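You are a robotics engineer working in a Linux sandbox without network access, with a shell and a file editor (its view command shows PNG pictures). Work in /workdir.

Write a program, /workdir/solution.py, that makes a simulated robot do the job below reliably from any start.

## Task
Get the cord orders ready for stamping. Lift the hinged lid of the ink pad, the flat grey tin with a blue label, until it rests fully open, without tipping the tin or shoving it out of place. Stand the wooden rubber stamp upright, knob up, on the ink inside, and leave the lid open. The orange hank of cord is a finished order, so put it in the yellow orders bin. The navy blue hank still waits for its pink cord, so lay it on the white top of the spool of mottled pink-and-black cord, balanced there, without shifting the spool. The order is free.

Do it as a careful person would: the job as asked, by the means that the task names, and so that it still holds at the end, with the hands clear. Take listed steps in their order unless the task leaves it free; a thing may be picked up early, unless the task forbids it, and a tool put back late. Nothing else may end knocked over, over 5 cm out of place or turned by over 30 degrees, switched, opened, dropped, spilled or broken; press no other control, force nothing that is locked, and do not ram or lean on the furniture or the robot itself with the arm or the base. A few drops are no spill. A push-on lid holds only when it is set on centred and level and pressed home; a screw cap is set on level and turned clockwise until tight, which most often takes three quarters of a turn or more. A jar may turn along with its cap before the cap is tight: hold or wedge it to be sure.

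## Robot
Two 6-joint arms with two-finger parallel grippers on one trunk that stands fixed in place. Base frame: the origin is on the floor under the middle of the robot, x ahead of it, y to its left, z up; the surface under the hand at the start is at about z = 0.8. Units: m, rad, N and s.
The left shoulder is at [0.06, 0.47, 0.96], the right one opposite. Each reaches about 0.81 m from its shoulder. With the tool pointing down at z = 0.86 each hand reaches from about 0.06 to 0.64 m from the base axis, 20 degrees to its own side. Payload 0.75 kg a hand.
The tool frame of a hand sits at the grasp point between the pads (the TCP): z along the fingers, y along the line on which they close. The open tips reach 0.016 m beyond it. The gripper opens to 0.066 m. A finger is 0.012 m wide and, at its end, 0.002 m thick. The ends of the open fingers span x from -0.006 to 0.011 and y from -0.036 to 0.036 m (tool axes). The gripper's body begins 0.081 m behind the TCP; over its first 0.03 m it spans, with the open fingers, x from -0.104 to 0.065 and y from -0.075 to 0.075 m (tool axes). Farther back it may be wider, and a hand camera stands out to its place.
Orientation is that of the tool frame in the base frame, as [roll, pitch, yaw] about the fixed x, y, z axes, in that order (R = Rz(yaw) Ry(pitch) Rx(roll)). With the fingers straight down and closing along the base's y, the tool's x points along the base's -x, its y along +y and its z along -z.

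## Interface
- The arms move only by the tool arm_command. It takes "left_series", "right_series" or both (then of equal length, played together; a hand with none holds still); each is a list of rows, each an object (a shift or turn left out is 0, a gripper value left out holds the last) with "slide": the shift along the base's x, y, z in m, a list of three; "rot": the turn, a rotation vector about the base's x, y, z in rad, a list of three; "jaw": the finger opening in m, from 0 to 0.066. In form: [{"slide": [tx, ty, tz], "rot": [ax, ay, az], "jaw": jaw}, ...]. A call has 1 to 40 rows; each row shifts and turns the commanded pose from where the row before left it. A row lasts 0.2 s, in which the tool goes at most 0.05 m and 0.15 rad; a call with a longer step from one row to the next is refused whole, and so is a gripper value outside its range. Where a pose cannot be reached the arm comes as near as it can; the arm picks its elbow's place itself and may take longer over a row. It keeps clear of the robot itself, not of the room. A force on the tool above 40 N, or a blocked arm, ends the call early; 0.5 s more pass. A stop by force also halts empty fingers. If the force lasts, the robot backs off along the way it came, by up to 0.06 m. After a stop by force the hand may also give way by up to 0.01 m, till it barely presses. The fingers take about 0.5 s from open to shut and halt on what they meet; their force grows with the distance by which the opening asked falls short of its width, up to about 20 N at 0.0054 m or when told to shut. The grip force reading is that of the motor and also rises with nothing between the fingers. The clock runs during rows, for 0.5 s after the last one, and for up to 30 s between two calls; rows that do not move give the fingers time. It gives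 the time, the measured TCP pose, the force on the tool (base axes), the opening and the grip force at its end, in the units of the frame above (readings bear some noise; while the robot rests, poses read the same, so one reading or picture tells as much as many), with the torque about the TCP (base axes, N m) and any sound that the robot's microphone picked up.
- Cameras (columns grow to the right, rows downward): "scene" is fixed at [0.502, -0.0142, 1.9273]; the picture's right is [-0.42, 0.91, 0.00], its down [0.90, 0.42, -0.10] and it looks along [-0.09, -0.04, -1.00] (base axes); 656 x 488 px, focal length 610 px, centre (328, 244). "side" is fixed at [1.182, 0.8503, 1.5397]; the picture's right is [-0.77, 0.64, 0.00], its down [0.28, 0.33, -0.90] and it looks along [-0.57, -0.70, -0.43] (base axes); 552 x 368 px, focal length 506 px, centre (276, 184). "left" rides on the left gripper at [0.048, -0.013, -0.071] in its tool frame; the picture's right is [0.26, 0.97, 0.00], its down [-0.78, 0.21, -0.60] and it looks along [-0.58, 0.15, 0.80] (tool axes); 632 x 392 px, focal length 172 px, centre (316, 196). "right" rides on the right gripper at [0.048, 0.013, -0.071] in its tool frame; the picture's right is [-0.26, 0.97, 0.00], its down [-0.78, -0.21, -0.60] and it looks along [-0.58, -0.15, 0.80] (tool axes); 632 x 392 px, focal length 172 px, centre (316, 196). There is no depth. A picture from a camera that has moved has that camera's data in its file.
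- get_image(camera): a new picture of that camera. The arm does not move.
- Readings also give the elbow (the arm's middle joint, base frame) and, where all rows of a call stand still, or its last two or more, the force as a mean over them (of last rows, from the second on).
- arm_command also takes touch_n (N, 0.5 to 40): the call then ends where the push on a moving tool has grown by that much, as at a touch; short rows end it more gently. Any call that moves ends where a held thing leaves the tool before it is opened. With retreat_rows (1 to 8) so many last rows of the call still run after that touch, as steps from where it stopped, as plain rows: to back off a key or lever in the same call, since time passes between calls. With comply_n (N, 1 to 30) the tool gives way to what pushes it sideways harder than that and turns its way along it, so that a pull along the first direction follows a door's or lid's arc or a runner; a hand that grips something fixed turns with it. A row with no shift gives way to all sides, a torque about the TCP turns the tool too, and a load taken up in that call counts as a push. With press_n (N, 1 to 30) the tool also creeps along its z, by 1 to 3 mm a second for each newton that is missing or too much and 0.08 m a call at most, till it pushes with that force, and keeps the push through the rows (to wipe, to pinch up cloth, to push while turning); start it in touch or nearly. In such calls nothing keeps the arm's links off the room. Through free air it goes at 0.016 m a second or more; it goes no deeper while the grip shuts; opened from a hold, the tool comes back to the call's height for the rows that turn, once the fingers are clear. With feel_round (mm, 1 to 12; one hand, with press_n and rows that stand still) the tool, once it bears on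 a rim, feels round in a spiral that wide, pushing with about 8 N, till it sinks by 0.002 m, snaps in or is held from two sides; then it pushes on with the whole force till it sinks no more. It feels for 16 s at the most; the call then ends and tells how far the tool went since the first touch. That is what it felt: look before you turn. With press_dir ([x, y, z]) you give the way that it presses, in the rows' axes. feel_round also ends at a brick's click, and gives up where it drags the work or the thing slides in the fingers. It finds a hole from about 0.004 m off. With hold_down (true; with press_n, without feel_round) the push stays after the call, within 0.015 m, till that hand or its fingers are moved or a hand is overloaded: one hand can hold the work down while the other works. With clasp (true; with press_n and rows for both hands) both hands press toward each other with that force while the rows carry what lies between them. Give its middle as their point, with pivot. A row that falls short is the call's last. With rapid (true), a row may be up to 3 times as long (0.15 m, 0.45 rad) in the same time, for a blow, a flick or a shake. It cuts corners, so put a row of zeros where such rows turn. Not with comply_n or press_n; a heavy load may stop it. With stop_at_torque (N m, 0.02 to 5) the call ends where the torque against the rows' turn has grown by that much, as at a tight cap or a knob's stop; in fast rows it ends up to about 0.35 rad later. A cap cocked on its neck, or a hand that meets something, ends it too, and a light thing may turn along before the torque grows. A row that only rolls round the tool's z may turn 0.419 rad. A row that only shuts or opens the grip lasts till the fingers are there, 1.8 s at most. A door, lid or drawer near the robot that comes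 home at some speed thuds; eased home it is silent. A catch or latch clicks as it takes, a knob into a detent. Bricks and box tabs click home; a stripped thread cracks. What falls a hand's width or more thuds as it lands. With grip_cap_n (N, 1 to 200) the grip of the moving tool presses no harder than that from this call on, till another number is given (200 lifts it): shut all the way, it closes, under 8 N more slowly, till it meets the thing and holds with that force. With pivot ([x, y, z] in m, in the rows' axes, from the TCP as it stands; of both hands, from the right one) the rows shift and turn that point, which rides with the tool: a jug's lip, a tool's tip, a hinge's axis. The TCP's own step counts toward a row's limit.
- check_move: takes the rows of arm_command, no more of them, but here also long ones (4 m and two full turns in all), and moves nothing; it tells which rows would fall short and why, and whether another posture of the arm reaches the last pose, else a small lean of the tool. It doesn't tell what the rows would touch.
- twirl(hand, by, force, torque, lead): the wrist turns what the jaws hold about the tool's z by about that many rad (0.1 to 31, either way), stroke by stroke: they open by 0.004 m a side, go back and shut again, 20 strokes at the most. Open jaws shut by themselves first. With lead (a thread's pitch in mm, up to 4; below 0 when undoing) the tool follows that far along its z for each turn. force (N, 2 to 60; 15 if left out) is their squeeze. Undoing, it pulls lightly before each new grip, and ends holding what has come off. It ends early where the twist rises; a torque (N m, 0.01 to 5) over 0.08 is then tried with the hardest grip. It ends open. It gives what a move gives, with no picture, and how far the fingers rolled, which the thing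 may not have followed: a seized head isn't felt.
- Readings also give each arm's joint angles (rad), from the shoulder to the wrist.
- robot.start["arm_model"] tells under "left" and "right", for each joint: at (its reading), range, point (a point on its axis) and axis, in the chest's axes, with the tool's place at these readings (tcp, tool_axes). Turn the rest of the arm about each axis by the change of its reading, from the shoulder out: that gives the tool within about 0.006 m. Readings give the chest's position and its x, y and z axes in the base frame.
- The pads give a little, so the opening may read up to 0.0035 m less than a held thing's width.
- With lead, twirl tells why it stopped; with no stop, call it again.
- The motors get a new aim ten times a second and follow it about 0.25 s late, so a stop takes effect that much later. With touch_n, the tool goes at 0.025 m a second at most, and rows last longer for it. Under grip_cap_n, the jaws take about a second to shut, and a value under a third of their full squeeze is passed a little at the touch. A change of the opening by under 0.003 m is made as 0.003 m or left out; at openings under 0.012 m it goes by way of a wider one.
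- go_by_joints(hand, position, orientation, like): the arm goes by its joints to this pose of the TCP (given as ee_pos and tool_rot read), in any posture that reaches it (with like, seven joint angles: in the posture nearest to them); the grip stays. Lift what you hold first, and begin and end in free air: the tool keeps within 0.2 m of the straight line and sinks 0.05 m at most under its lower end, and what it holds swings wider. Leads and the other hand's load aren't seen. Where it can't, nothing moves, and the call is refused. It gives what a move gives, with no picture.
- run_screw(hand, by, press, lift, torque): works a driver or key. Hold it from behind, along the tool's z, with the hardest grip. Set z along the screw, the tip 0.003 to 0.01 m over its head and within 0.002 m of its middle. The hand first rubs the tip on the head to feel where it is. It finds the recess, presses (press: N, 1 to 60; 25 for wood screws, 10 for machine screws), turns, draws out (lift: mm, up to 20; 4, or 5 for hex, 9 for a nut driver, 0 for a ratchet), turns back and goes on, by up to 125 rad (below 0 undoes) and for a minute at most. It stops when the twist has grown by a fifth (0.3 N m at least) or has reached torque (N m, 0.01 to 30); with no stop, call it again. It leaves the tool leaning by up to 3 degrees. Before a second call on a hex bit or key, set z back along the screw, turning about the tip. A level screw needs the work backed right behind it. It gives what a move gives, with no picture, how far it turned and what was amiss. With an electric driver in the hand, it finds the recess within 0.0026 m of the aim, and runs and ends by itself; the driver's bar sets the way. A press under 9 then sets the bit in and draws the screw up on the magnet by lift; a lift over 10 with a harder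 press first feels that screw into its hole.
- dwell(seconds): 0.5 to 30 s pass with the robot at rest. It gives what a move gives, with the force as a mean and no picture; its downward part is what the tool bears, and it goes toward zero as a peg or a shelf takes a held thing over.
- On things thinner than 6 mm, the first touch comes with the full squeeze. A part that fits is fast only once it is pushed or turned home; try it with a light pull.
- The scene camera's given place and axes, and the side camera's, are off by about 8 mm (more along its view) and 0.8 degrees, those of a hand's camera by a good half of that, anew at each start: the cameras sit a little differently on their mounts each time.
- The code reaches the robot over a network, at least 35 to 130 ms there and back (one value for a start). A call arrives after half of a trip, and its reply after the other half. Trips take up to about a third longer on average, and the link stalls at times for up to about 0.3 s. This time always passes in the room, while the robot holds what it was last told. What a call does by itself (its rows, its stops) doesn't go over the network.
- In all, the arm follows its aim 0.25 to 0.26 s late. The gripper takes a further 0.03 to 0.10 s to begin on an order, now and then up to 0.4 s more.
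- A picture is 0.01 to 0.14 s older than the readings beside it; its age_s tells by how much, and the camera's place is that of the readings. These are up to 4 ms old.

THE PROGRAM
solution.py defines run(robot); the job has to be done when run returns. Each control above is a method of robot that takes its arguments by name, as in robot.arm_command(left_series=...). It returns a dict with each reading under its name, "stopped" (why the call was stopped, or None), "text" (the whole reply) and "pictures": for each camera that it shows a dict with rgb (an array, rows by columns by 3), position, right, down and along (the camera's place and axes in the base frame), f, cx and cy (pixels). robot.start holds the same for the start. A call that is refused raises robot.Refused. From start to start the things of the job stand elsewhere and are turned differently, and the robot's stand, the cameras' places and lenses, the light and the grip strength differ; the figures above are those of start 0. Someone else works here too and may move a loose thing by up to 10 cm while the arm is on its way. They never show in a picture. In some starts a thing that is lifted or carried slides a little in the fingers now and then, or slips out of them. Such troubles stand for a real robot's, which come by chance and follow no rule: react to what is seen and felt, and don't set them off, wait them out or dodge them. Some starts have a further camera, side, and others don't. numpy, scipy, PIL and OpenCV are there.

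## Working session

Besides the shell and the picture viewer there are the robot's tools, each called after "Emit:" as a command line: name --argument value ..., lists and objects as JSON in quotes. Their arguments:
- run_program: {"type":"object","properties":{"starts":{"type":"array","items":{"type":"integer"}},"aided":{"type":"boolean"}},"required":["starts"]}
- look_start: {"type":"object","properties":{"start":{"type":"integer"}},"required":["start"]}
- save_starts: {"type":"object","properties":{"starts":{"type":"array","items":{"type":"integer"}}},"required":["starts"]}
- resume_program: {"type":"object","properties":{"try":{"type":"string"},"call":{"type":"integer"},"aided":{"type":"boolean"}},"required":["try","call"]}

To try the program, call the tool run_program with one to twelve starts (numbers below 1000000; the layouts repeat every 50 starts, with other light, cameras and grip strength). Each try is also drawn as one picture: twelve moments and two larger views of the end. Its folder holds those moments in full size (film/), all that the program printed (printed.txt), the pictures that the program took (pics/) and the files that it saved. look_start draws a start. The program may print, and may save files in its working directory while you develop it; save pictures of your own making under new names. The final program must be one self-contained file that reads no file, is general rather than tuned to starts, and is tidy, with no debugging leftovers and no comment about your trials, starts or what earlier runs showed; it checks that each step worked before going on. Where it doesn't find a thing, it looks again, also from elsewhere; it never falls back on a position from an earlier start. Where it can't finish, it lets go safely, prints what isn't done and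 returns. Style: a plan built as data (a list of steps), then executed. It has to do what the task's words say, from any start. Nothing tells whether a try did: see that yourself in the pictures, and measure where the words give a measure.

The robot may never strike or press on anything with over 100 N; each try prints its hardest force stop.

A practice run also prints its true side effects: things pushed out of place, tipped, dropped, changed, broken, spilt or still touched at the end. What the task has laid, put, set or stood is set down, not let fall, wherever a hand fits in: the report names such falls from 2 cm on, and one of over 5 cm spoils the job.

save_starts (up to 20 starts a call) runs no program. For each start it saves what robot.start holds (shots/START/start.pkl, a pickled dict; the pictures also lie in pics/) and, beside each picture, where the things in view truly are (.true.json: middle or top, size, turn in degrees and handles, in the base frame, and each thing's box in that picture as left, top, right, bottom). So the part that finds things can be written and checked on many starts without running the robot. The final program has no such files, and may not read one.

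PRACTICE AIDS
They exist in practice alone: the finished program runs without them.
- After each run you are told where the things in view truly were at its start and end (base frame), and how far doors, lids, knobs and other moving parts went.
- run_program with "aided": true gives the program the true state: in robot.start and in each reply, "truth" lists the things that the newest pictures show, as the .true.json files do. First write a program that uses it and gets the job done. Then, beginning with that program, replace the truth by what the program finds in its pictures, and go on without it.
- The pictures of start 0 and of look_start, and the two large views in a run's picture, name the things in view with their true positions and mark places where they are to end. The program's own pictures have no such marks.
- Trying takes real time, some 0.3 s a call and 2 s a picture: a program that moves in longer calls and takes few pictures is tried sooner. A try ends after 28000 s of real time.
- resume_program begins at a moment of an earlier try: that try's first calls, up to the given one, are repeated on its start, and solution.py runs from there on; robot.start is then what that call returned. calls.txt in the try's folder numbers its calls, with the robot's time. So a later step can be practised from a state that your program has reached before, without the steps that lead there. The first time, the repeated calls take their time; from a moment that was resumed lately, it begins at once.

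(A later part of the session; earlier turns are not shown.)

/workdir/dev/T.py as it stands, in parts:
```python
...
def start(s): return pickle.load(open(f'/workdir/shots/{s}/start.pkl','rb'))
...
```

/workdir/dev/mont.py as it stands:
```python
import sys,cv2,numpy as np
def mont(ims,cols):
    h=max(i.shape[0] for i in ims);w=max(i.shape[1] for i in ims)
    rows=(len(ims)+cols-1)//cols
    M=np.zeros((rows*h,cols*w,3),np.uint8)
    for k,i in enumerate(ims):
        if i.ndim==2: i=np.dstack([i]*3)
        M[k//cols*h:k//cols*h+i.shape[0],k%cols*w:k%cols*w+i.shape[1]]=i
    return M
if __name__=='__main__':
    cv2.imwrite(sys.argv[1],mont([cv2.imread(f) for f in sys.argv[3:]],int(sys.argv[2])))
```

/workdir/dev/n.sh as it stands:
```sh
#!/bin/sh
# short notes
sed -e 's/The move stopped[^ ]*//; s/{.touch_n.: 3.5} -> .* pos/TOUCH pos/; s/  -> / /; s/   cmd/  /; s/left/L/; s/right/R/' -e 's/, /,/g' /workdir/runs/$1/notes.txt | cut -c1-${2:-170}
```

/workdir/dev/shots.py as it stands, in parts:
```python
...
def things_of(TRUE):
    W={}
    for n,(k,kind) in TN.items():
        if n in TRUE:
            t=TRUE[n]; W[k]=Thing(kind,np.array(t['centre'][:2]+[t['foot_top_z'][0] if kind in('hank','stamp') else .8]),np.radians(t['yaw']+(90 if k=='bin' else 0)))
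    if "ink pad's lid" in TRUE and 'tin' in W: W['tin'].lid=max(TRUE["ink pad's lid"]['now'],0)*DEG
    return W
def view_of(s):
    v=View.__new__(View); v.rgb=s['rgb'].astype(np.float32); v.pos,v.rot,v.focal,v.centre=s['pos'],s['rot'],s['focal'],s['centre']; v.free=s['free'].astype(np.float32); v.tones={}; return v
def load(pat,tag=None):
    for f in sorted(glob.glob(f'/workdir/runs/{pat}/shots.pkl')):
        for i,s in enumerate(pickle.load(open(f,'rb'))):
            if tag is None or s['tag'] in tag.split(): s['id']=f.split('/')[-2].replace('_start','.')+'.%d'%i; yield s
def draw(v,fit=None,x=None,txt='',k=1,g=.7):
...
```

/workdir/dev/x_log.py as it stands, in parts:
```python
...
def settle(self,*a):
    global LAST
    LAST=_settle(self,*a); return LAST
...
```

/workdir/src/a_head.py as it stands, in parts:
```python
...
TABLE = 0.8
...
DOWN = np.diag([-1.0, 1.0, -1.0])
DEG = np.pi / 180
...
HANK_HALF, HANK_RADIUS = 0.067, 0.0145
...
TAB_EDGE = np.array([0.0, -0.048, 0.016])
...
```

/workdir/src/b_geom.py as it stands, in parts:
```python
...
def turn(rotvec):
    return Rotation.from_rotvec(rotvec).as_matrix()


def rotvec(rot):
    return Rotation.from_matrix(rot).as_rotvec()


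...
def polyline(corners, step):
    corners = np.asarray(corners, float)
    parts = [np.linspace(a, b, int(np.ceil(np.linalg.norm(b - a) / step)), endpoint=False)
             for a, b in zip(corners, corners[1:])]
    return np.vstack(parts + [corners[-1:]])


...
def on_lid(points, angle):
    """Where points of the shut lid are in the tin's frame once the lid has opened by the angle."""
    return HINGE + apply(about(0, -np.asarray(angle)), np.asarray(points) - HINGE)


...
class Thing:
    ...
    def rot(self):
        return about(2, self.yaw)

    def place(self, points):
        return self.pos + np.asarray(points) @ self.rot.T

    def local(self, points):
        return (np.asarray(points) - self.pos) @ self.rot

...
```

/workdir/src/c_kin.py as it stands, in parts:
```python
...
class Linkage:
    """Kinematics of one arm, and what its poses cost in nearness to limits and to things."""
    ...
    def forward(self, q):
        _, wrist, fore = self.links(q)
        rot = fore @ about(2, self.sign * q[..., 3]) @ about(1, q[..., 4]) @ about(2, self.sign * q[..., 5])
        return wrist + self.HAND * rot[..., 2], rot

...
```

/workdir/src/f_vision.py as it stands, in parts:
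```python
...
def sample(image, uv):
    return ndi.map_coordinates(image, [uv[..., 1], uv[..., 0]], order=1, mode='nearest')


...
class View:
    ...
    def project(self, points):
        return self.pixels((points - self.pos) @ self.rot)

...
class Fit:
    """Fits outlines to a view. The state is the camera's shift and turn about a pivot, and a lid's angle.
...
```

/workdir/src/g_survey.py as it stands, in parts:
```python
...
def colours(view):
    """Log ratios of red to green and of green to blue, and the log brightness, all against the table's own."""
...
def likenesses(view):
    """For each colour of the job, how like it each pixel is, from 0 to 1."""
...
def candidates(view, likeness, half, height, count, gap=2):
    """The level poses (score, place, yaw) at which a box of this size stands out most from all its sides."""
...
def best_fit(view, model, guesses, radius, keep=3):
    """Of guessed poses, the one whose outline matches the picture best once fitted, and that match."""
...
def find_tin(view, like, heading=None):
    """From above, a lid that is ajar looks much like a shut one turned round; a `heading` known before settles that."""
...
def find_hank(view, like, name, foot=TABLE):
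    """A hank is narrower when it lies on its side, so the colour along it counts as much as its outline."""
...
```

```bash
cd /workdir; sh dev/n.sh 017_start23 200; echo; sh dev/n.sh 017_start22 200 | head -40; cat dev/shots.py; cat dev/t_survey.py
```

```text
survey#0 t13 ti(394,24,808)+13+7 st(309,137,839)+10+6 or(303,-141,815)+13+5 na(364,314,815)+11+8 bi(604,-148,862)+18+5 pink? lid 0/-0.0 S2
== the spool of pink-and-black cord is picked out
  look#1 l spool 0 [15 12  1] [-3  3  1  0] q1.00 n288 w0.0661
  pinkness 0.93
survey#2 t25 ti(394,24,808)-2-6 st(309,137,839)-4-6 or(303,-141,815)-2-8 na(364,314,815)-4-4 bi(604,-148,862)+3-8 pi(550,141,859)-2-5 lid 0/-0.0 S2
== the orange hank lies in the yellow bin
  look#3 r orange [-5 -9 -2] [ 2 -1 -1  0] q0.79 n368 w0.0661
  look#4 r orange [ 1  3 -3] [ 0  0 -1  0] q0.84 n348 w0.0661
  look#5 r orange [ 2 -1  0] [ 0  2 -1  0] q0.76 n452 w0.0661
   R 0.052  pos [0.2885,-0.1295,0.8561] w 0.0521 F [-2.3,-11.1,3.1] 
   R -1 TOUCH pos [0.2871,-0.1284,0.8188] w 0.0521 F [-0.1,0.3,-0.3] 
   R 0  pos [0.288,-0.1286,0.8212] w 0.0186 F [-0.9,-0.6,-2.2] 
  held#6 w0.0186
  held#7 w0.0182
  look#8 r bin [0 0 1] [ 0  0 -2  0] q0.77 n452 w0.0182
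  held#9 w0.0182
   R -1 TOUCH pos [0.5695,-0.1642,0.8691] w 0.0182 F [-6.2,-3.4,-2.2] 
   R -1 TOUCH pos [0.5709,-0.1636,0.855] w 0.0182 F [27.8,17.4,4.5] 
   R 0.03  pos [0.5709,-0.1634,0.8552] w 0.0304 F [1.0,0.3,0.6] 
survey#10 t90 ti(394,24,808)-2-6 st(309,137,839)-4-6 or(578,-160,819)-20-17 na(364,314,815)-4-4 bi(604,-148,863)+3-8 pi(550,141,859)-2-5 lid 0/-0.0 S2
== the navy hank lies on the pink spool
  look#11 l navy [-14   3  -5] [-4 -2  2  0] q0.81 n376 w0.0661
  look#12 l navy [0 3 0] [ 0  0 -2  0] q0.03 n444 w0.0661
SETBACK the navy is not where it was seen
survey#13 t107 ti(394,24,808)-2-6 st(309,137,839)-4-6 or(578,-160,819)-12-14 na(408,254,815)-3-4 bi(604,-148,863)+3-8 pi(550,141,859)-2-5 lid 0/-0.0 S2
== the navy hank lies on the pink spool
  look#14 l navy [-9  2 -5] [-3  0  2  0] q0.86 n384 w0.0661
  look#15 l navy [ 3  0 -4] [-2  2  3  0] q0.63 n468 w0.0661
   L 0.052  pos [0.4121,0.2267,0.8573] w 0.0521 F [-8.9,10.5,0.8] 
   L -1 TOUCH pos [0.4087,0.2305,0.8171] w 0.0517 F [3.3,-4.0,2.6] 
   L 0  pos [0.4097,0.2274,0.8215] w 0.0182 F [-9.4,9.9,0.8] 
  held#16 w0.0182
  held#17 w0.0182
  look#18 l pink [ 8 -2  2] [-2  5  0  0] q0.93 n272 w0.0182
  held#19 w0.0182
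   L -1 TOUCH pos [0.5252,0.1412,0.9456] w 0.0182 F [-9.4,7.6,-5.3] 
   L -1 TOUCH pos [0.5262,0.1425,0.9372] w 0.0182 F [-12.8,11.1,-5.5] 
   L 0.056  pos [0.5252,0.1435,0.9374] w 0.0562 F [-9.6,7.8,-2.8] 
survey#20 t155 ti(394,24,808)-2-6 st(309,137,839)-4-6 or(578,-160,819)-21-17 na(546,147,930)-4-5 bi(604,-148,863)+3-8 pi(550,141,859)-2-5 lid 0/-0.0 S2
== the ink pad's lid rests fully open
  look#21 l tin [-2  1  0] [-1  3  2  0] q0.78 n524 w0.0661
  look#22 l tin [ 1  1 -1] [-1  3  2  0] q0.80 n600 w0.0661
   L 0.046  pos [0.4405,0.03,0.8482] w 0.046 F [4.1,-7.6,4.6] 
  look#23 l tin [2 1 2] [0 3 2 0] q0.69 n472 w0.0460
   L 0 {'grip_cap_n': 4} ->  pos [0.4377,0.0282,0.819] w 0.0262 F [-6.0,10.6,6.2] 
   L 0.046 {'grip_cap_n': 200} ->  pos [0.4267,0.0233,0.8563] w 0.0464 F [7.7,-11.4,-5.1] 
survey#24 t195 ti(388,22,808)-1-8 st(309,137,839)-4-8 or(578,-160,819)-12-15 na(546,147,930)-4-7 bi(604,-148,863)+3-10 pi(550,141,859)-2-7 lid 29/27.5 S2
== the ink pad's lid rests fully open
  look#25 l tin [-6 -2  4] [-1  0  1 29] q0.83 n752 w0.0661
  look#26 l tin [3 1 3] [-1  2  1 28] q0.80 n812 w0.0661
  look#27 l tin [2 1 2] [-1  1  2 11] q0.88 n908 w0.0661
   end of swing lid 3.8 tilt 0
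survey#29 t239 ti(383,20,808)-2-6 st(309,137,839)-4-6 or(578,-160,819)-4-12 na(546,147,930)-4-5 bi(604,-148,863)+3-8 pi(550,141,859)-2-5 lid 0/3.8 S2
== the ink pad's lid rests fully open
  look#30 l tin [ 1  2 -6] [-2  7  2  0] q0.79 n528 w0.0661
  look#31 l tin [ 0  1 -7] [-1  7  2  0] q0.85 n592 w0.0661
   L 0.046  pos [0.4278,0.0234,0.8563] w 0.046 F [14.5,-23.8,-3.7] 
  look#32 l tin [-1  0 -2] [0 4 2 0] q0.77 n476 w0.0460
   L 0 {'grip_cap_n': 4} ->  pos [0.4267,0.0199,0.8218] w 0.027 F [-10.7,18.1,2.8] 
   L 0.046 {'grip_cap_n': 200} ->  pos [0.4163,0.0197,0.8607] w 0.0456 F [5.2,-6.7,-4.9] 
survey#33 t285 ti(380,18,808)-2-9 st(309,137,839)-4-8 or(578,-160,819)-4-14 na(546,147,930)-4-7 bi(604,-148,863)+3-10 pi(550,141,859)-3-7 lid 29/28.5 S2
== the ink pad's lid rests fully open
  look#34 l tin [-6 -2  4] [-1  0  1 29] q0.81 n740 w0.0657
  look#35 l tin [3 0 2] [-1  2  1 29] q0.80 n820 w0.0657
  look#36 l tin [0 0 5] [ 0 -2  2 16] q0.89 n896 w0.0657
   end of swing lid 2.4 tilt 0
survey#38 t330 ti(373,16,808)-2-6 st(309,137,839)-4-6 or(578,-160,819)-13-14 na(546,147,930)-4-5 bi(604,-148,863)+3-8 pi(550,141,859)-2-5 lid 0/2.4 S2
== the ink pad's lid rests fully open
  look#39 l tin [ 3 -1  6] [-3  5  1  0] q0.97 n620 w0.0657
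  look#40 l tin [-2 -1  5] [-2  5  1  0] q0.92 n744 w0.0657
  look#41 l tin [-1  0  5] [-2  6  1  0] q0.94 n852 w0.0657
  look#42 l tin [ 3 -1  6] [-3  3  0 25] q0.92 n876 w0.0657
   end of swing lid 130.0 tilt 1
survey#44 t384 ti(366,16,808)-2-5 st(309,137,839)-6-4 or(578,-160,819)-14-12 na(546,147,930)-5-4 bi(604,-148,863)+2-6 pi(550,141,859)-4-4 lid 71/130.0 S2
== the ink pad's lid rests fully open
  look#45 r tin [-3 -6  9] [ 0  4 -2 87] q0.61 n648 w0.0661
  look#46 r tin [12 -2 12] [ 4  1  2 73] q0.24 n780 w0.0661
SETBACK the tin is not where it was seen
survey#47 t408 ti(366,16,808)+0-3 st(309,137,839)-4-2 or(578,-160,819)-12-10 na(546,147,930)-3-2 bi(604,-148,863)+4-4 pi(550,141,859)-2-1 lid 70/130.0 S2
== the ink pad's lid rests fully open
  look#48 r tin [-4 -7  5] [ 2  1 -1 90] q0.62 n676 w0.0661
  look#49 r tin [-8 11 -3] [ 3  2  1 70] q0.39 n836 w0.0657
SETBACK the tin is not where it was seen
survey#50 t433 ti(370,17,808)+1-1 st(309,137,839)-2+0 or(578,-160,819)-2-7 na(546,147,930)-1+0 bi(604,-148,863)+6-2 pi(550,141,859)+0+0 lid 72/130.0 S2
== the ink pad's lid rests fully open
  look#51 l tin [-4  9 -2] [-1  1  2 87] q0.61 n576 w0.0657
  look#52 l tin [6 3 1] [-2  2  2 80] q0.18 n584 w0.0657
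SETBACK the tin is not where it was seen
survey#53 t457 ti(370,17,808)+2-9 st(309,137,839)-1-8 or(578,-160,819)+2-11 na(546,147,930)+0-7 bi(604,-148,863)+6-10 pi(550,141,859)+1-7 lid 71/130.0 S2

survey#0 t13 ti(413,58,808)+1+11 st(292,190,839)-1+11 orange? na(312,384,815)-1+12 bi(528,-202,862)-1+12 pink? lid 0/-0.0 S1
== the spool of pink-and-black cord is picked out
  look#1 l spool 0 [ 2 14 -2] [0 0 0 0] q0.96 n292 w0.0661
  pinkness 0.91
survey#2 t28 ti(413,58,808)-1-3 st(292,190,839)-3-3 orange? na(312,384,815)-3-3 bi(528,-202,862)-3-3 pi(568,61,859)-2-3 lid 0/-0.0 S2
SETBACK not found: orange
survey#9 t100 ti(413,58,808)-1-3 st(292,190,839)-3-3 orange? na(312,384,815)-3-3 bi(528,-202,862)-3-2 pi(568,61,859)-2-3 lid 0/-0.0 S2
SETBACK not found: orange
survey#16 t172 ti(413,58,808)-1-3 st(292,190,839)-3-3 orange? na(312,384,815)-3-3 bi(528,-202,862)-3-3 pi(568,61,859)-2-3 lid 0/-0.0 S2
SETBACK not found: orange
survey#23 t243 ti(413,58,808)-1-3 st(292,190,839)-3-3 orange? na(312,384,815)-3-3 bi(528,-202,862)-3-2 pi(568,61,859)-2-3 lid 0/-0.0 S2
SETBACK not found: orange
survey#30 t318 ti(413,58,808)-1-3 st(292,190,839)-3-3 orange? na(312,384,815)-3-3 bi(528,-202,862)-3-3 pi(568,61,859)-2-3 lid 0/-0.0 S2
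SETBACK not found: orange
survey#37 t391 ti(413,58,808)-1-3 st(292,190,839)-3-3 orange? na(312,384,815)-3-3 bi(528,-202,862)-3-3 pi(568,61,859)-2-3 lid 0/-0.0 S2
SETBACK not found: orange
survey#44 t466 ti(413,58,808)-1-3 st(292,190,839)-3-3 orange? na(312,384,815)-3-3 bi(528,-202,862)-3-2 pi(568,61,859)-2-3 lid 0/-0.0 S2
== the navy hank lies on the pink spool
  look#45 l navy [ 0 -5  0] [0 3 1 0] q0.82 n316 w0.0661
  look#46 l navy [-5  2  1] [-4 -1  1  0] q0.72 n408 w0.0661
   L 0.052  pos [0.3094,0.3868,0.854] w 0.052 F [1.3,1.8,5.6] 
   L -1 TOUCH pos [0.312,0.3844,0.8185] w 0.052 F [3.6,-0.1,-3.8] 
   L 0  pos [0.3147,0.3852,0.8223] w 0.0196 F [3.2,0.9,-4.3] 
  held#47 w0.0196
  held#48 w0.0196
  look#49 l pink [ 5  1 -1] [-1  2  1  0] q1.00 n268 w0.0196
  held#50 w0.0196
   L -1 TOUCH pos [0.5631,0.0629,0.9415] w 0.0194 F [-14.3,9.5,-3.4] 
   L 0.056  pos [0.563,0.0629,0.9417] w 0.0565 F [-6.7,4.9,-2.7] 
survey#51 t510 ti(413,58,808)-1-3 st(292,190,839)-3-3 orange? na(568,64,930)-1-3 bi(528,-202,862)-3-3 pi(568,61,859)-2-3 lid 0/-0.0 S2
== the ink pad's lid rests fully open
  look#52 r tin [-1 -3  4] [ 2  1 -2  0] q0.78 n636 w0.0661
  look#53 r tin [0 1 4] [ 2  1 -2  0] q0.79 n748 w0.0661
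  look#54 r tin [0 0 4] [ 1  1 -2  0] q0.88 n752 w0.0661
  look#55 r tin [-1  0  7] [-1  0 -3 29] q0.77 n980 w0.0661
   end of swing lid 130.0 tilt 4
survey#57 t564 ti(413,61,808)+0-3 st(292,190,839)-2-2 orange? na(568,64,930)+0-2 bi(528,-202,862)-2-1 pi(568,61,859)-1-2 lid 129/129.9 S2
== the stamp stands on the ink
  look#58 l stamp [-5 -1 -2] [ 1 -2  2  0] q0.92 n260 w0.0661
  look#59 l stamp [ 3  1 -1] [ 1 -1  2  0] q0.87 n328 w0.0661
import sys,glob,pickle,time; sys.path.insert(0,'/workdir/dev'); import T
from mont import mont
exec(''.join(open(f).read() for f in sorted(glob.glob('/workdir/src/[a-z]_*.py'))))
np.set_printoptions(precision=3,suppress=True,linewidth=170)
TN={'ink pad':('tin','tin'),'rubber stamp':('stamp','stamp'),'orange hank of cord':('orange','hank'),'navy blue hank of cord':('navy','hank'),'order bin':('bin','bin'),'pink camouflage cord spool':('pink','spool'),'white cord spool':('white','spool')}
def things_of(TRUE):
    W={}
    for n,(k,kind) in TN.items():
        if n in TRUE:
            t=TRUE[n]; W[k]=Thing(kind,np.array(t['centre'][:2]+[t['foot_top_z'][0] if kind in('hank','stamp') else .8]),np.radians(t['yaw']+(90 if k=='bin' else 0)))
    if "ink pad's lid" in TRUE and 'tin' in W: W['tin'].lid=max(TRUE["ink pad's lid"]['now'],0)*DEG
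    return W
def view_of(s):
    v=View.__new__(View); v.rgb=s['rgb'].astype(np.float32); v.pos,v.rot,v.focal,v.centre=s['pos'],s['rot'],s['focal'],s['centre']; v.free=s['free'].astype(np.float32); v.tones={}; return v
def load(pat,tag=None):
    for f in sorted(glob.glob(f'/workdir/runs/{pat}/shots.pkl')):
        for i,s in enumerate(pickle.load(open(f,'rb'))):
            if tag is None or s['tag'] in tag.split(): s['id']=f.split('/')[-2].replace('_start','.')+'.%d'%i; yield s
def draw(v,fit=None,x=None,txt='',k=1,g=.7):
    im=(255*(v.rgb[...,::-1]/255)**g).astype(np.uint8); im=cv2.resize(im,None,fx=k,fy=k,interpolation=cv2.INTER_CUBIC)
    if fit is not None:
        eye,ax=fit.camera(x)
        for (_,P,_,n),col in zip(fit.samples(x),((0,0,255),(0,255,0),(255,0,255))):
            for u in v.pixels((P-eye)@ax):
                if 0<=u[0]<v.free.shape[1] and 0<=u[1]<v.free.shape[0]: cv2.circle(im,tuple(np.round((u+.5)*k-.5).astype(int)),1,col if v.free[int(u[1]),int(u[0])] else (0,255,255),-1)
    cv2.putText(im,txt,(3,14),0,.45,(0,200,0)); return im
exec(open('/workdir/dev/shots.py').read())
from multiprocessing import Pool
def one(s):
    v=View(T.start(s)['pictures']['scene']); t=T.truths(s); t0=time.time(); L=likenesses(v)
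    F=dict(tin=find_tin(v,L),bin=find_bin(v,L),orange=find_hank(v,L,'orange'),navy=find_hank(v,L,'navy'),stamp=find_stamp(v,L)); S=find_spools(v,L); R={}
    for k in('pink','white'):
        if k in t: F[k]=min([f for f in S if f[1]],key=lambda f:np.linalg.norm(f[1].pos[:2]-t[k]['centre'][:2]))
    for k,(q,f) in F.items():
        if k in t: R[k]=np.r_[q,(f.pos[:2]-t[k]['centre'][:2])*1e3,0 if f.kind=='spool' else wrap(f.yaw-np.radians(t[k]['yaw']+90*(k=='bin')),2*np.pi if k=='tin' else np.pi)/DEG,f.lid/DEG] if f else np.r_[0,999,999,0,0]
    m=np.median([r[1:3] for r in R.values()],0)
    for r in R.values(): r[1:3]-=m
    fake=[round(float(q),2) for q,f in S if f and all(f is not F.get(k,(0,0))[1] for k in('pink','white')) and not(f.pos[0]>.58 and f.pos[1]>.1 and q>.9)]
    return s,R,m,fake,time.time()-t0
if __name__=='__main__':
    out=Pool(2).map(one,list(map(int,sys.argv[1:])) or list(range(35))+list(range(50,85))); G={}
    for s,R,m,fake,dt in out:
        for k,r in R.items():
            if np.hypot(*r[1:3])>9 or abs(r[3])>6 or r[4]: print(s,k,r.round(1),r[0].round(2))
            else: G.setdefault(k,[]).append(r)
    for k,a in G.items(): a=np.array(a); print(k,len(a),'q',np.percentile(a[:,0],[0,5,50]).round(2),'mean',a.mean(0)[1:4].round(1),'sd',a.std(0)[1:4].round(1))
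    print('fake holes',sorted(sum([o[3] for o in out],[]))[-8:])
    print('offset',np.abs([o[2] for o in out]).max(0),'time',np.mean([o[4] for o in out]))
```

```bash
cd /workdir; cat dev/mont.py; cat > dev/v1.py <<'E'
exec(open('/workdir/dev/shots.py').read())
S={s['id']:s for p in ('017_start22','017_start23') for s in load(p)}
a=S['017.22.0']; b=S['017.23.44']
ims=[]
for s,c in ((a,[.279,-.05,.815]),(b,[.366,.016,.82])):
    v=view_of(s); u=v.project(np.array(c)).astype(int)
    im=s['rgb'][max(u[1]-60,0):u[1]+60,u[0]-80:u[0]+80,::-1]; ims.append(cv2.resize(im,(640,480),interpolation=cv2.INTER_CUBIC))
cv2.imwrite('/tmp/a.png',np.hstack(ims))
v=view_of(a); L=likenesses(v); print(candidates(v,L['orange'],(.062,.01),TABLE+HANK_RADIUS,3)); print(find_hank(v,L,'orange'))
spine = polyline([[-0.055, 0, 0.02], [0.055, 0, 0.02]], 0.004)
q,h=find_hank(v,L,'orange'); uv=v.project(h.place(spine)); print([sample(c,uv).round(2) for c in colours(v)])
E
python3 dev/v1.py
```

```text
import sys,cv2,numpy as np
def mont(ims,cols):
    h=max(i.shape[0] for i in ims);w=max(i.shape[1] for i in ims)
    rows=(len(ims)+cols-1)//cols
    M=np.zeros((rows*h,cols*w,3),np.uint8)
    for k,i in enumerate(ims):
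        if i.ndim==2: i=np.dstack([i]*3)
        M[k//cols*h:k//cols*h+i.shape[0],k%cols*w:k%cols*w+i.shape[1]]=i
    return M
if __name__=='__main__':
    cv2.imwrite(sys.argv[1],mont([cv2.imread(f) for f in sys.argv[3:]],int(sys.argv[2])))
[(np.float32(0.37106594), array([ 0.276, -0.037,  0.815]), np.float64(2.4870941840919194)), (np.float32(0.22375739), array([ 0.615, -0.227,  0.815]), np.float64(1.5707963267948966)), (np.float32(0.15773657), array([ 0.237, -0.01 ,  0.815]), np.float64(2.748893571891069))]
(np.float64(0.41945895552635193), Thing(kind='hank', pos=array([ 0.62 , -0.228,  0.8  ]), yaw=np.float64(1.5090046898300906), lid=0.0))
[array([0.38, 0.41, 0.42, 0.43, 0.41, 0.39, 0.39, 0.38, 0.37, 0.35, 0.35, 0.38, 0.38, 0.39, 0.39, 0.39, 0.38, 0.38, 0.38, 0.37, 0.37, 0.37, 0.37, 0.37, 0.35, 0.35, 0.35,
       0.35, 0.35], dtype=float32), array([1.42, 1.46, 1.48, 1.55, 1.57, 1.5 , 1.42, 1.43, 1.36, 1.19, 1.18, 1.22, 1.24, 1.31, 1.32, 1.39, 1.37, 1.34, 1.35, 1.31, 1.33, 1.37, 1.34, 1.35, 1.31, 1.33, 1.33,
       1.34, 1.34], dtype=float32), array([-0.48, -0.52, -0.56, -0.6 , -0.62, -0.64, -0.69, -0.79, -0.9 , -0.88, -0.78, -0.69, -0.62, -0.59, -0.56, -0.55, -0.52, -0.49, -0.48, -0.46, -0.45, -0.43, -0.41,
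       -0.4 , -0.39, -0.38, -0.38, -0.38, -0.38], dtype=float32)]
```

View /tmp/a.png

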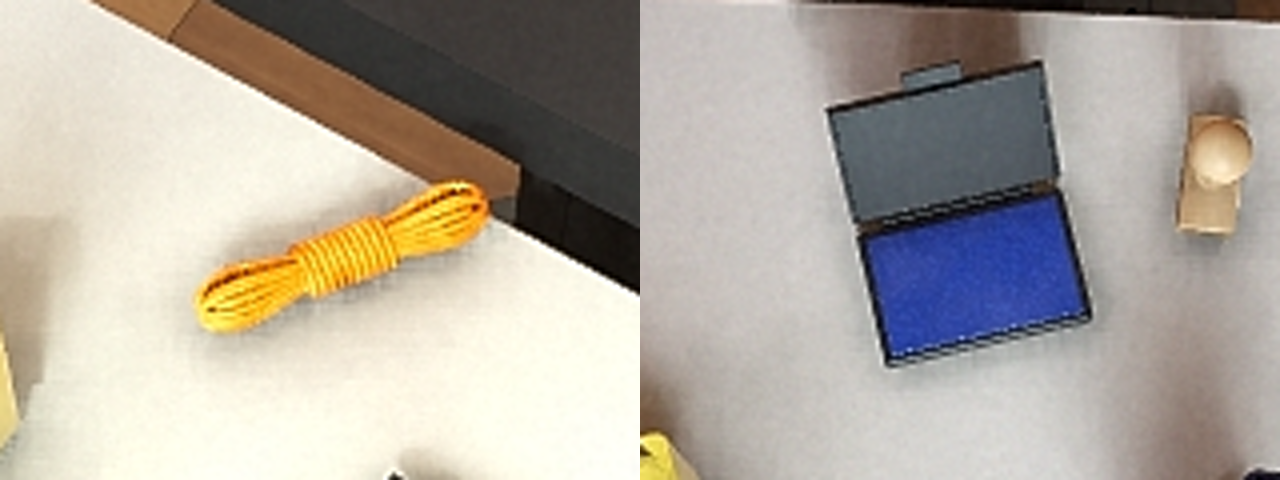

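```bash
cd /workdir; cat dev/t_hank.py dev/t_lidread.py dev/T.py; ls runs | wc -l; ls runs | cut -d_ -f1 | uniq -c; nproc; free -g
```

```text
exec(open('/workdir/dev/shots.py').read())
R={(n,k):[] for n in('orange','navy') for k in(0,1)}
for s in load(sys.argv[1],'scene'):
    v=view_of(s); like=likenesses(v); W=things_of(s['true'])
    if v.pos[2]<1.5: continue
    for name in('orange','navy'):
        if name not in W: continue
        foot=.918 if W[name].pos[2]>.9 else .8; here={0:[],1:[]}
        for _,place,yaw in candidates(v,like[name],(0.062,0.01),foot+HANK_RADIUS,5):
            m,t=best_fit(v,MODELS[name],[Thing('hank',np.r_[place[:2],foot],yaw)],0.008)
            if t is None or 'tin' in W and np.linalg.norm(t.pos-W['tin'].pos)<.07: continue
            core=sample(like[name],v.project(t.place(polyline([[-.055,0,.02],[.055,0,.02]],.004)))).mean()
            here[int(np.linalg.norm(t.pos[:2]-W[name].pos[:2])<.09)].append((round(m,2),round(float(core),2),s['id'][2:]))
        for k in(0,1):
            if here[k]: R[name,k].append(max(here[k]))
for k,r in R.items():
    r.sort(key=lambda e:(e[0]+e[1])*(1 if k[1] else -1)); print(k,len(r),[(float(a),b,c) for a,b,c in r[:14:2]])
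exec(open('/workdir/dev/shots.py').read())
ims=[]; seen=set(); n=0
for s in load(sys.argv[1],'scene'):
    W=things_of(s['true'])
    if 'tin' not in W or s['pos'][2]<1.5 or W['tin'].lid<.05: continue
    key=(s['id'].rsplit('.',1)[0],round(W['tin'].lid,2),'stamp' in W and W['stamp'].pos[2]>.81)
    if key in seen: continue
    seen.add(key); v=view_of(s); m,t=find_tin(v,likenesses(v)); n+=1
    e=(t.lid-W['tin'].lid)/DEG; ey=wrap(t.yaw-W['tin'].yaw)/DEG
    if abs(e)>3.5 or abs(ey)>4 or m<.6:
        print(s['id'],'true %.0f read %.0f yawerr %.0f m %.2f'%(W['tin'].lid/DEG,t.lid/DEG,ey,m),'stamp on' if key[2] else '')
        fit=Fit(v,tin_model,t,t.pos,2.5); im=draw(v,fit,np.r_[np.zeros(6),t.lid],k=3); u=(v.project(t.pos)*3).astype(int)
        im=np.pad(im,((150,150),(150,150),(0,0)))[u[1]:u[1]+300,u[0]:u[0]+300].copy(); cv2.putText(im,'%s %.0f/%.0f'%(s['id'],t.lid/DEG,W['tin'].lid/DEG),(3,14),0,.45,(0,0,255)); ims.append(im)
print(n,'cases')
ims=ims[:10]
while len(ims)%5: ims.append(ims[0]*0)
if ims: cv2.imwrite('/tmp/v.png',np.vstack([np.hstack(ims[i:i+5]) for i in range(0,len(ims),5)]))
import pickle,json,glob,os,numpy as np
NAMES={'ink pad':'tin',"ink pad's lid":'lid','rubber stamp':'stamp','orange hank of cord':'orange','navy blue hank of cord':'navy','order bin':'bin','pink camouflage cord spool':'pink','white cord spool':'white'}
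def truths(s):
    T={}
    for f in sorted(glob.glob(f'/workdir/shots/{s}/pics/*.true.json')):
        for t in json.load(open(f))['things']: T[NAMES.get(t['name'],t['name'])]=t
    return T
def start(s): return pickle.load(open(f'/workdir/shots/{s}/start.pkl','rb'))
if __name__=='__main__':
    for s in range(35):
        T=truths(s); d=start(s)
        f=lambda k:'%s(%d,%d,%d)'%(k[0:2],T[k]['centre'][0]*1e3,T[k]['centre'][1]*1e3,T[k].get('yaw',0)) if k in T else k+'?'
        print(s,*[f(k) for k in('tin','stamp','orange','navy','bin','pink','white')],np.round(np.array(d['arm_model']['left']['point'][1])+d['chest position'],3),[k for k in T if k not in NAMES.values()])
52
      1 003
      3 004
      3 005
      2 006
      2 007
      6 008
      4 011
      8 012
      5 013
      5 014
      1 015
      4 016
      8 017
2
               total        used        free      shared  buff/cache   available
Mem:               3           0           2           0           0           3
Swap:              0           0           0
```

```bash
cd /workdir; cat > dev/v1.py <<'E'
exec(open('/workdir/dev/shots.py').read())
S={s['id']:s for p in ('017_start23',) for s in load(p)}
b=S['017.23.44']; v=view_of(b); like=likenesses(v); W=things_of(b['true']); print(W['tin'])
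for colour, half, count in (('ink', (0.035, 0.014), 2), ('ink', (0.05, 0.03), 1), ('black', (0.053, 0.035), 1)): print(candidates(v, like[colour], half, TABLE + 0.02, count))
o=copy.copy(v); o.free=v.free*like['table']
m,t=find_tin(v,like,W['tin'].yaw); print(m,t)
m2,t2=best_fit(o,tin_model,[W['tin']],.034); print(m2,t2)
ims=[]
for t in (t,t2):
    fit=Fit(o,tin_model,t,t.pos,2.5); im=draw(o,fit,np.r_[np.zeros(6),t.lid],k=4); u=(v.project(t.pos)*4).astype(int)
    ims.append(im[u[1]-250:u[1]+150,u[0]-200:u[0]+200])
cv2.imwrite('/tmp/a.png',np.hstack(ims))
E
python3 dev/v1.py
```

```text
Thing(kind='tin', pos=array([0.366, 0.016, 0.8  ]), yaw=np.float64(1.8500490071139892), lid=2.2689280275926285)
[(np.float32(0.39955217), array([0.373, 0.038, 0.82 ]), np.float64(2.6179938779914944)), (np.float32(0.39556134), array([0.39, 0.  , 0.82]), np.float64(2.8797932657906435))]
[(np.float32(0.9615927), array([0.382, 0.023, 0.82 ]), np.float64(1.8325957145940461))]
[(np.float32(0.22111484), array([ 0.703, -0.142,  0.82 ]), np.float64(1.7016960206944713))]
0.8516308069229126 Thing(kind='tin', pos=array([0.38 , 0.022, 0.8  ]), yaw=np.float64(1.8532688154755304), lid=np.float64(1.2439465642007148))
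0.7725296020507812 Thing(kind='tin', pos=array([0.38 , 0.022, 0.8  ]), yaw=np.float64(1.8560005970462436), lid=np.float64(2.3430736533944603))
```

View /tmp/a.png

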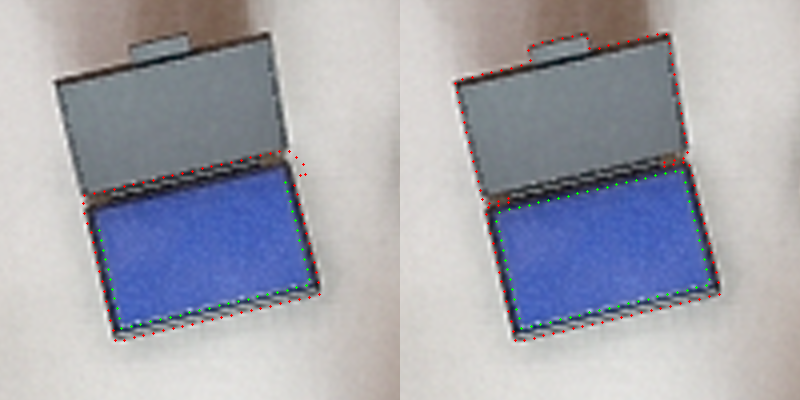

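```bash
cd /workdir; cat dev/v_look.py; cat > dev/v1.py <<'E'
exec(open('/workdir/dev/shots.py').read())
S={s['id']:s for p in ('017_start23',) for s in load(p)}
ims=[]
for i in (23,26,27,36):
    s=S['017.23.%d'%i]; v=view_of(s); ims.append(draw(v,txt=s['id'])); print(i,s['true']["ink pad's lid"]['now'],s['true']['ink pad']['centre'],s['true']['ink pad']['yaw'], s['tool'][0], rotvec(s['tool'][1]@DOWN.T)/DEG)
cv2.imwrite('/tmp/a.png',mont(ims,2))
E
python3 dev/v1.py
```

```text
exec(open('/workdir/dev/shots.py').read())
ims=[]
for id_ in sys.argv[1:]:
    r,st,i=id_.split('.'); s=list(load(f'{r}_start{st}'))[int(i)]
    v=view_of(s); th=Thing(**s['thing']); name=s['tag']; r=s['radius']
    fit=Fit(v,MODELS.get(name,spool_model),th,s['tool'][0])
    spread=np.array([.6*r,.6*r,.007,.045,.045,.06,.04 if th.lid else .005])
    x,q,n=fit.refine(fit.search(np.r_[0,0,s['rise'],s['twist'],th.lid],r,0.003,5)[1],np.r_[np.zeros(6),th.lid],spread,(16,12,8,5,3,2,2))
    ims.append(draw(v,fit,x,id_+' q%.2f'%q))
while len(ims)%2: ims.append(ims[0]*0)
cv2.imwrite('/tmp/v.png',np.vstack([np.hstack(ims[i:i+2]) for i in range(0,len(ims),2)]))
23 -0.0 [0.394, 0.024, 0.808] 103.0 [0.441 0.027 0.824] [  38.121    4.343 -165.367]
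26 27.5 [0.388, 0.022, 0.808] 104.0 [0.404 0.016 0.872] [  0.68  -12.65  -77.238]
27 10.8 [0.387, 0.021, 0.808] 104.0 [0.398 0.015 0.846] [  1.5   -14.679 -77.659]
36 11.8 [0.379, 0.017, 0.808] 104.0 [0.391 0.009 0.851] [  1.293 -14.741 -77.595]
```

View /tmp/a.png

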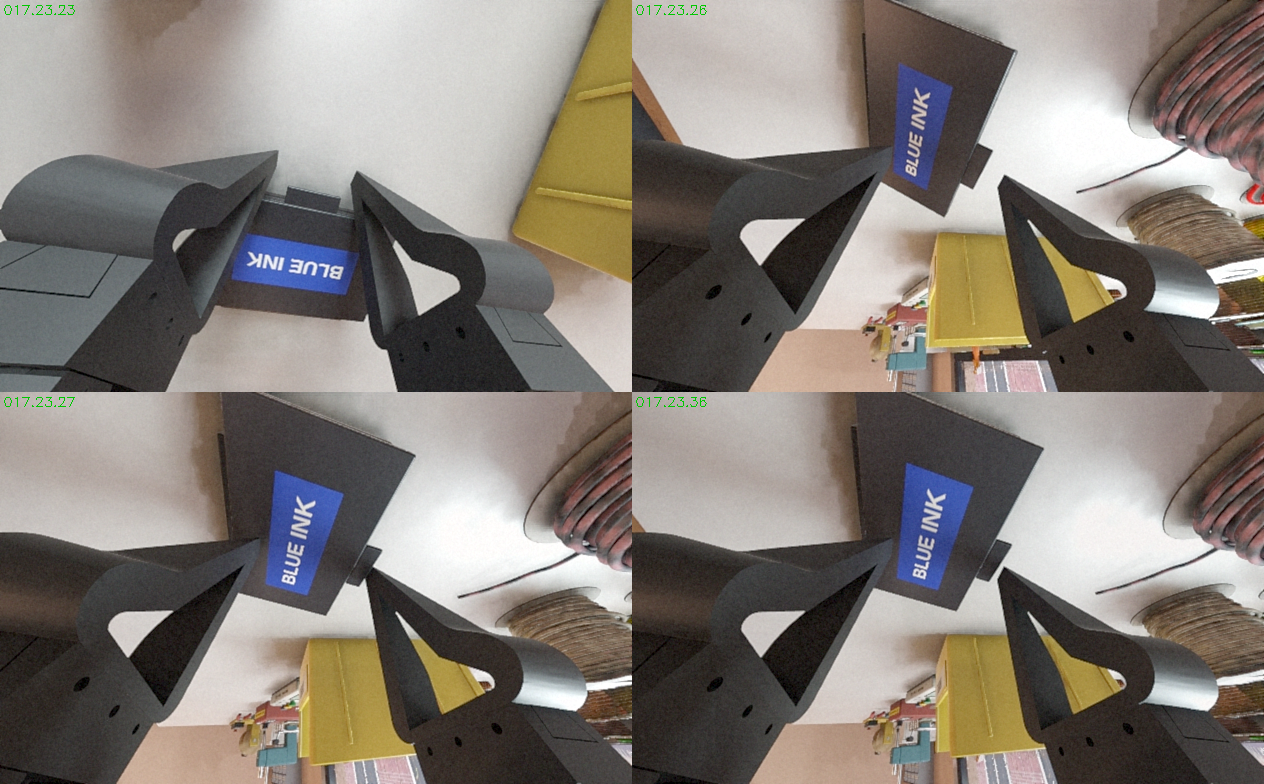

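```bash
cd /workdir; cat > dev/v1.py <<'E'
exec(open('/workdir/dev/shots.py').read())
S={s['id']:s for p in ('017_start23',) for s in load(p)}
for i in (25,26,27,35,36,41,42):
    s=S['017.23.%d'%i]; v=view_of(s); th=Thing(**s['thing']); r=s['radius']
    fit=Fit(v,tin_model,th,s['tool'][0]); spread=np.array([.6*r,.6*r,.007,.045,.045,.06,.08 if th.lid else .005])
    x,q,n=fit.settle(np.r_[0,0,s['rise'],s['twist'],th.lid],np.r_[np.zeros(6),th.lid],spread,r)
    pos=th.local(s['tool'][0]+x[:3]); rot=th.rot.T@turn(x[3:6])@s['tool'][1]
    tips=[pos+rot@[.003,sg*.033,.016] for sg in(-1,1)]
    print(i,'lid %.0f true %.0f'%(x[6]/DEG,s['true']["ink pad's lid"]['now']),'z',rot[:,2],'tips',np.round(np.array(tips)*1e3,1).tolist(),'tab',on_lid(TAB_EDGE,x[6])*1e3)
P=pickle.load(open('runs/017_start23/plays.pkl','rb')); N=open('runs/017_start23/notes.txt').read().split('\n')
arm=Linkage(T.start(23),'left')
for p in P:
    if 'look#26' in N[p['line']-1]: print(len(p['path']),arm.forward(p['q0'])[0],arm.forward(p['path'][-1])[0],arm.forward(p['q1'])[0],p['lead0'],p['lead'],p['q1']/DEG)
E
python3 dev/v1.py
```

```text
25 lid 29 true 28 z [-0.159 -0.111 -0.981] tips [[-0.5, 27.3, 90.1], [1.0, -38.3, 97.3]] tab [  0.    -38.172  56.44 ]
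26 lid 28 true 28 z [-0.164 -0.102 -0.981] tips [[-2.5, 16.7, 55.0], [-2.1, -49.0, 61.8]] tab [  0.    -38.779  55.278]
27 lid 11 true 11 z [-0.172 -0.14  -0.975] tips [[-2.7, 20.1, 27.7], [-2.2, -45.3, 37.0]] tab [  0.    -46.577  32.429]
35 lid 29 true 28 z [-0.165 -0.105 -0.981] tips [[-2.5, 18.0, 54.2], [-2.6, -47.6, 61.3]] tab [  0.    -38.099  56.577]
36 lid 16 true 12 z [-0.179 -0.201 -0.963] tips [[-4.3, 20.3, 33.3], [-3.7, -44.4, 46.7]] tab [  0.    -44.977  39.353]
41 lid 0 true 2 z [-0.168  0.378 -0.91 ] tips [[-1.2, 9.0, 30.3], [-1.4, -51.9, 5.0]] tab [  0.    -48.     16.032]
42 lid 25 true 26 z [-0.182  0.346 -0.92 ] tips [[-3.4, 24.7, 50.0], [-4.9, -37.1, 27.0]] tab [  0.    -40.264  52.226]
1 [0.404 0.016 0.872] [0.401 0.016 0.874] [0.402 0.013 0.876] [ 0.003  0.024 -0.008 -0.002  0.005  0.001] [ 0.003 -0.024  0.008 -0.002 -0.005  0.003] [ 54.948  39.941  65.64   -5.617  61.978 -21.024]
1 [0.402 0.013 0.876] [0.401 0.016 0.874] [0.403 0.016 0.875] [ 0.003 -0.024  0.008 -0.002 -0.005  0.003] [-0.003 -0.024  0.008 -0.002 -0.005  0.003] [ 54.71   39.416  66.988  -5.739  61.101 -21.071]
5 [0.403 0.016 0.875] [0.399 0.015 0.846] [0.399 0.017 0.844] [-0.003 -0.024  0.008 -0.001 -0.005  0.003] [ 0.003  0.024  0.008 -0.002 -0.005  0.003] [ 54.947  41.367  69.431  -5.906  57.265 -20.215]
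1 [0.399 0.017 0.844] [0.399 0.015 0.846] [0.399 0.017 0.844] [ 0.003  0.024  0.008 -0.002 -0.005  0.003] [ 0.003  0.024 -0.008 -0.002  0.005  0.003] [ 55.038  41.628  68.875  -5.98   57.948 -20.289]
1 [0.399 0.017 0.844] [0.399 0.015 0.846] [0.401 0.013 0.848] [ 0.003  0.024 -0.008 -0.002  0.005  0.003] [ 0.003 -0.024 -0.008 -0.002 -0.005  0.003] [ 55.103  41.702  68.024  -6.058  57.798 -20.4  ]
1 [0.401 0.013 0.848] [0.399 0.015 0.846] [0.398 0.015 0.846] [ 0.002 -0.024 -0.008  0.    -0.005  0.003] [ 0.002 -0.024  0.008  0.002 -0.005  0.003] [ 55.168  41.172  69.487  -6.056  56.802 -20.124]
```

```bash
cd /workdir; sh dev/n.sh 017_start30 200 | sed -n '/navy hank/,/lid rests/p'; cat > dev/v1.py <<'E'
exec(open('/workdir/dev/shots.py').read())
ims=[]
for s in load('017_start30'):
    if s.get('held')=='navy': ims.append(draw(view_of(s),txt=s['id']+s['tag']))
cv2.imwrite('/tmp/a.png',mont(ims,2))
E
python3 dev/v1.py; ls runs/017_start30; cat runs/017_start30/printed.txt
```

```text
== the navy hank lies on the pink spool
  look#11 l navy [-1 -5 -6] [ 0 -4  2  0] q0.73 n392 w0.0661
  look#12 l navy [20 23 -1] [3 0 1 0] q0.20 n420 w0.0661
SETBACK the navy is not where it was seen
survey#13 t107 ti(429,-57,808)-3+3 st(332,61,839)+0+3 or(555,-334,819)-7+5 na(313,228,815)+3+0 bi(550,-330,863)-8+6 pi(601,-64,859)-5+3 lid 0/-0.0 S3
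== the navy hank lies on the pink spool
  look#14 l navy [-4  2 -6] [-2 -1  1  0] q0.55 n276 w0.0661
  look#15 l navy [ 1 -1 -6] [-1 -2  0  0] q0.50 n336 w0.0661
   L 0.052  pos [0.2926,0.2329,0.8677] w 0.0521 F [-3.2,9.5,2.7] 
   L -1 TOUCH pos [0.2901,0.238,0.83] w 0.0521 F [1.9,-1.7,-9.5] 
   L 0  pos [0.2911,0.2369,0.8326] w 0.0207 F [0.3,-3.2,2.4] 
  held#16 w0.0207
  held#17 w0.0207
  look#18 l pink [-1  1  4] [-2  2  1  0] q0.90 n336 w0.0207
  held#19 w0.0207
   L -1 TOUCH pos [0.5782,-0.0368,0.9542] w 0.0207 F [-15.7,16.3,-5.2] 
   L -1 TOUCH pos [0.5791,-0.0375,0.9406] w 0.0204 F [-12.3,11.6,-4.6] 
   L 0.056  pos [0.5791,-0.0373,0.9407] w 0.0557 F [14.6,-14.5,3.3] 
survey#20 t164 ti(429,-57,808)-3+4 st(332,61,839)+0+2 or(555,-334,819)-7+5 na(587,-67,930)-5+3T46 bi(550,-330,863)-8+6 pi(601,-64,859)-5+3 lid 0/-0.0 S3
== the ink pad's lid rests fully open
calls.txt
film
film.png
notes.txt
pics
plays.pkl
printed.txt
shots.pkl
solution.py
Setback: the navy is not where it was seen
All done.
```

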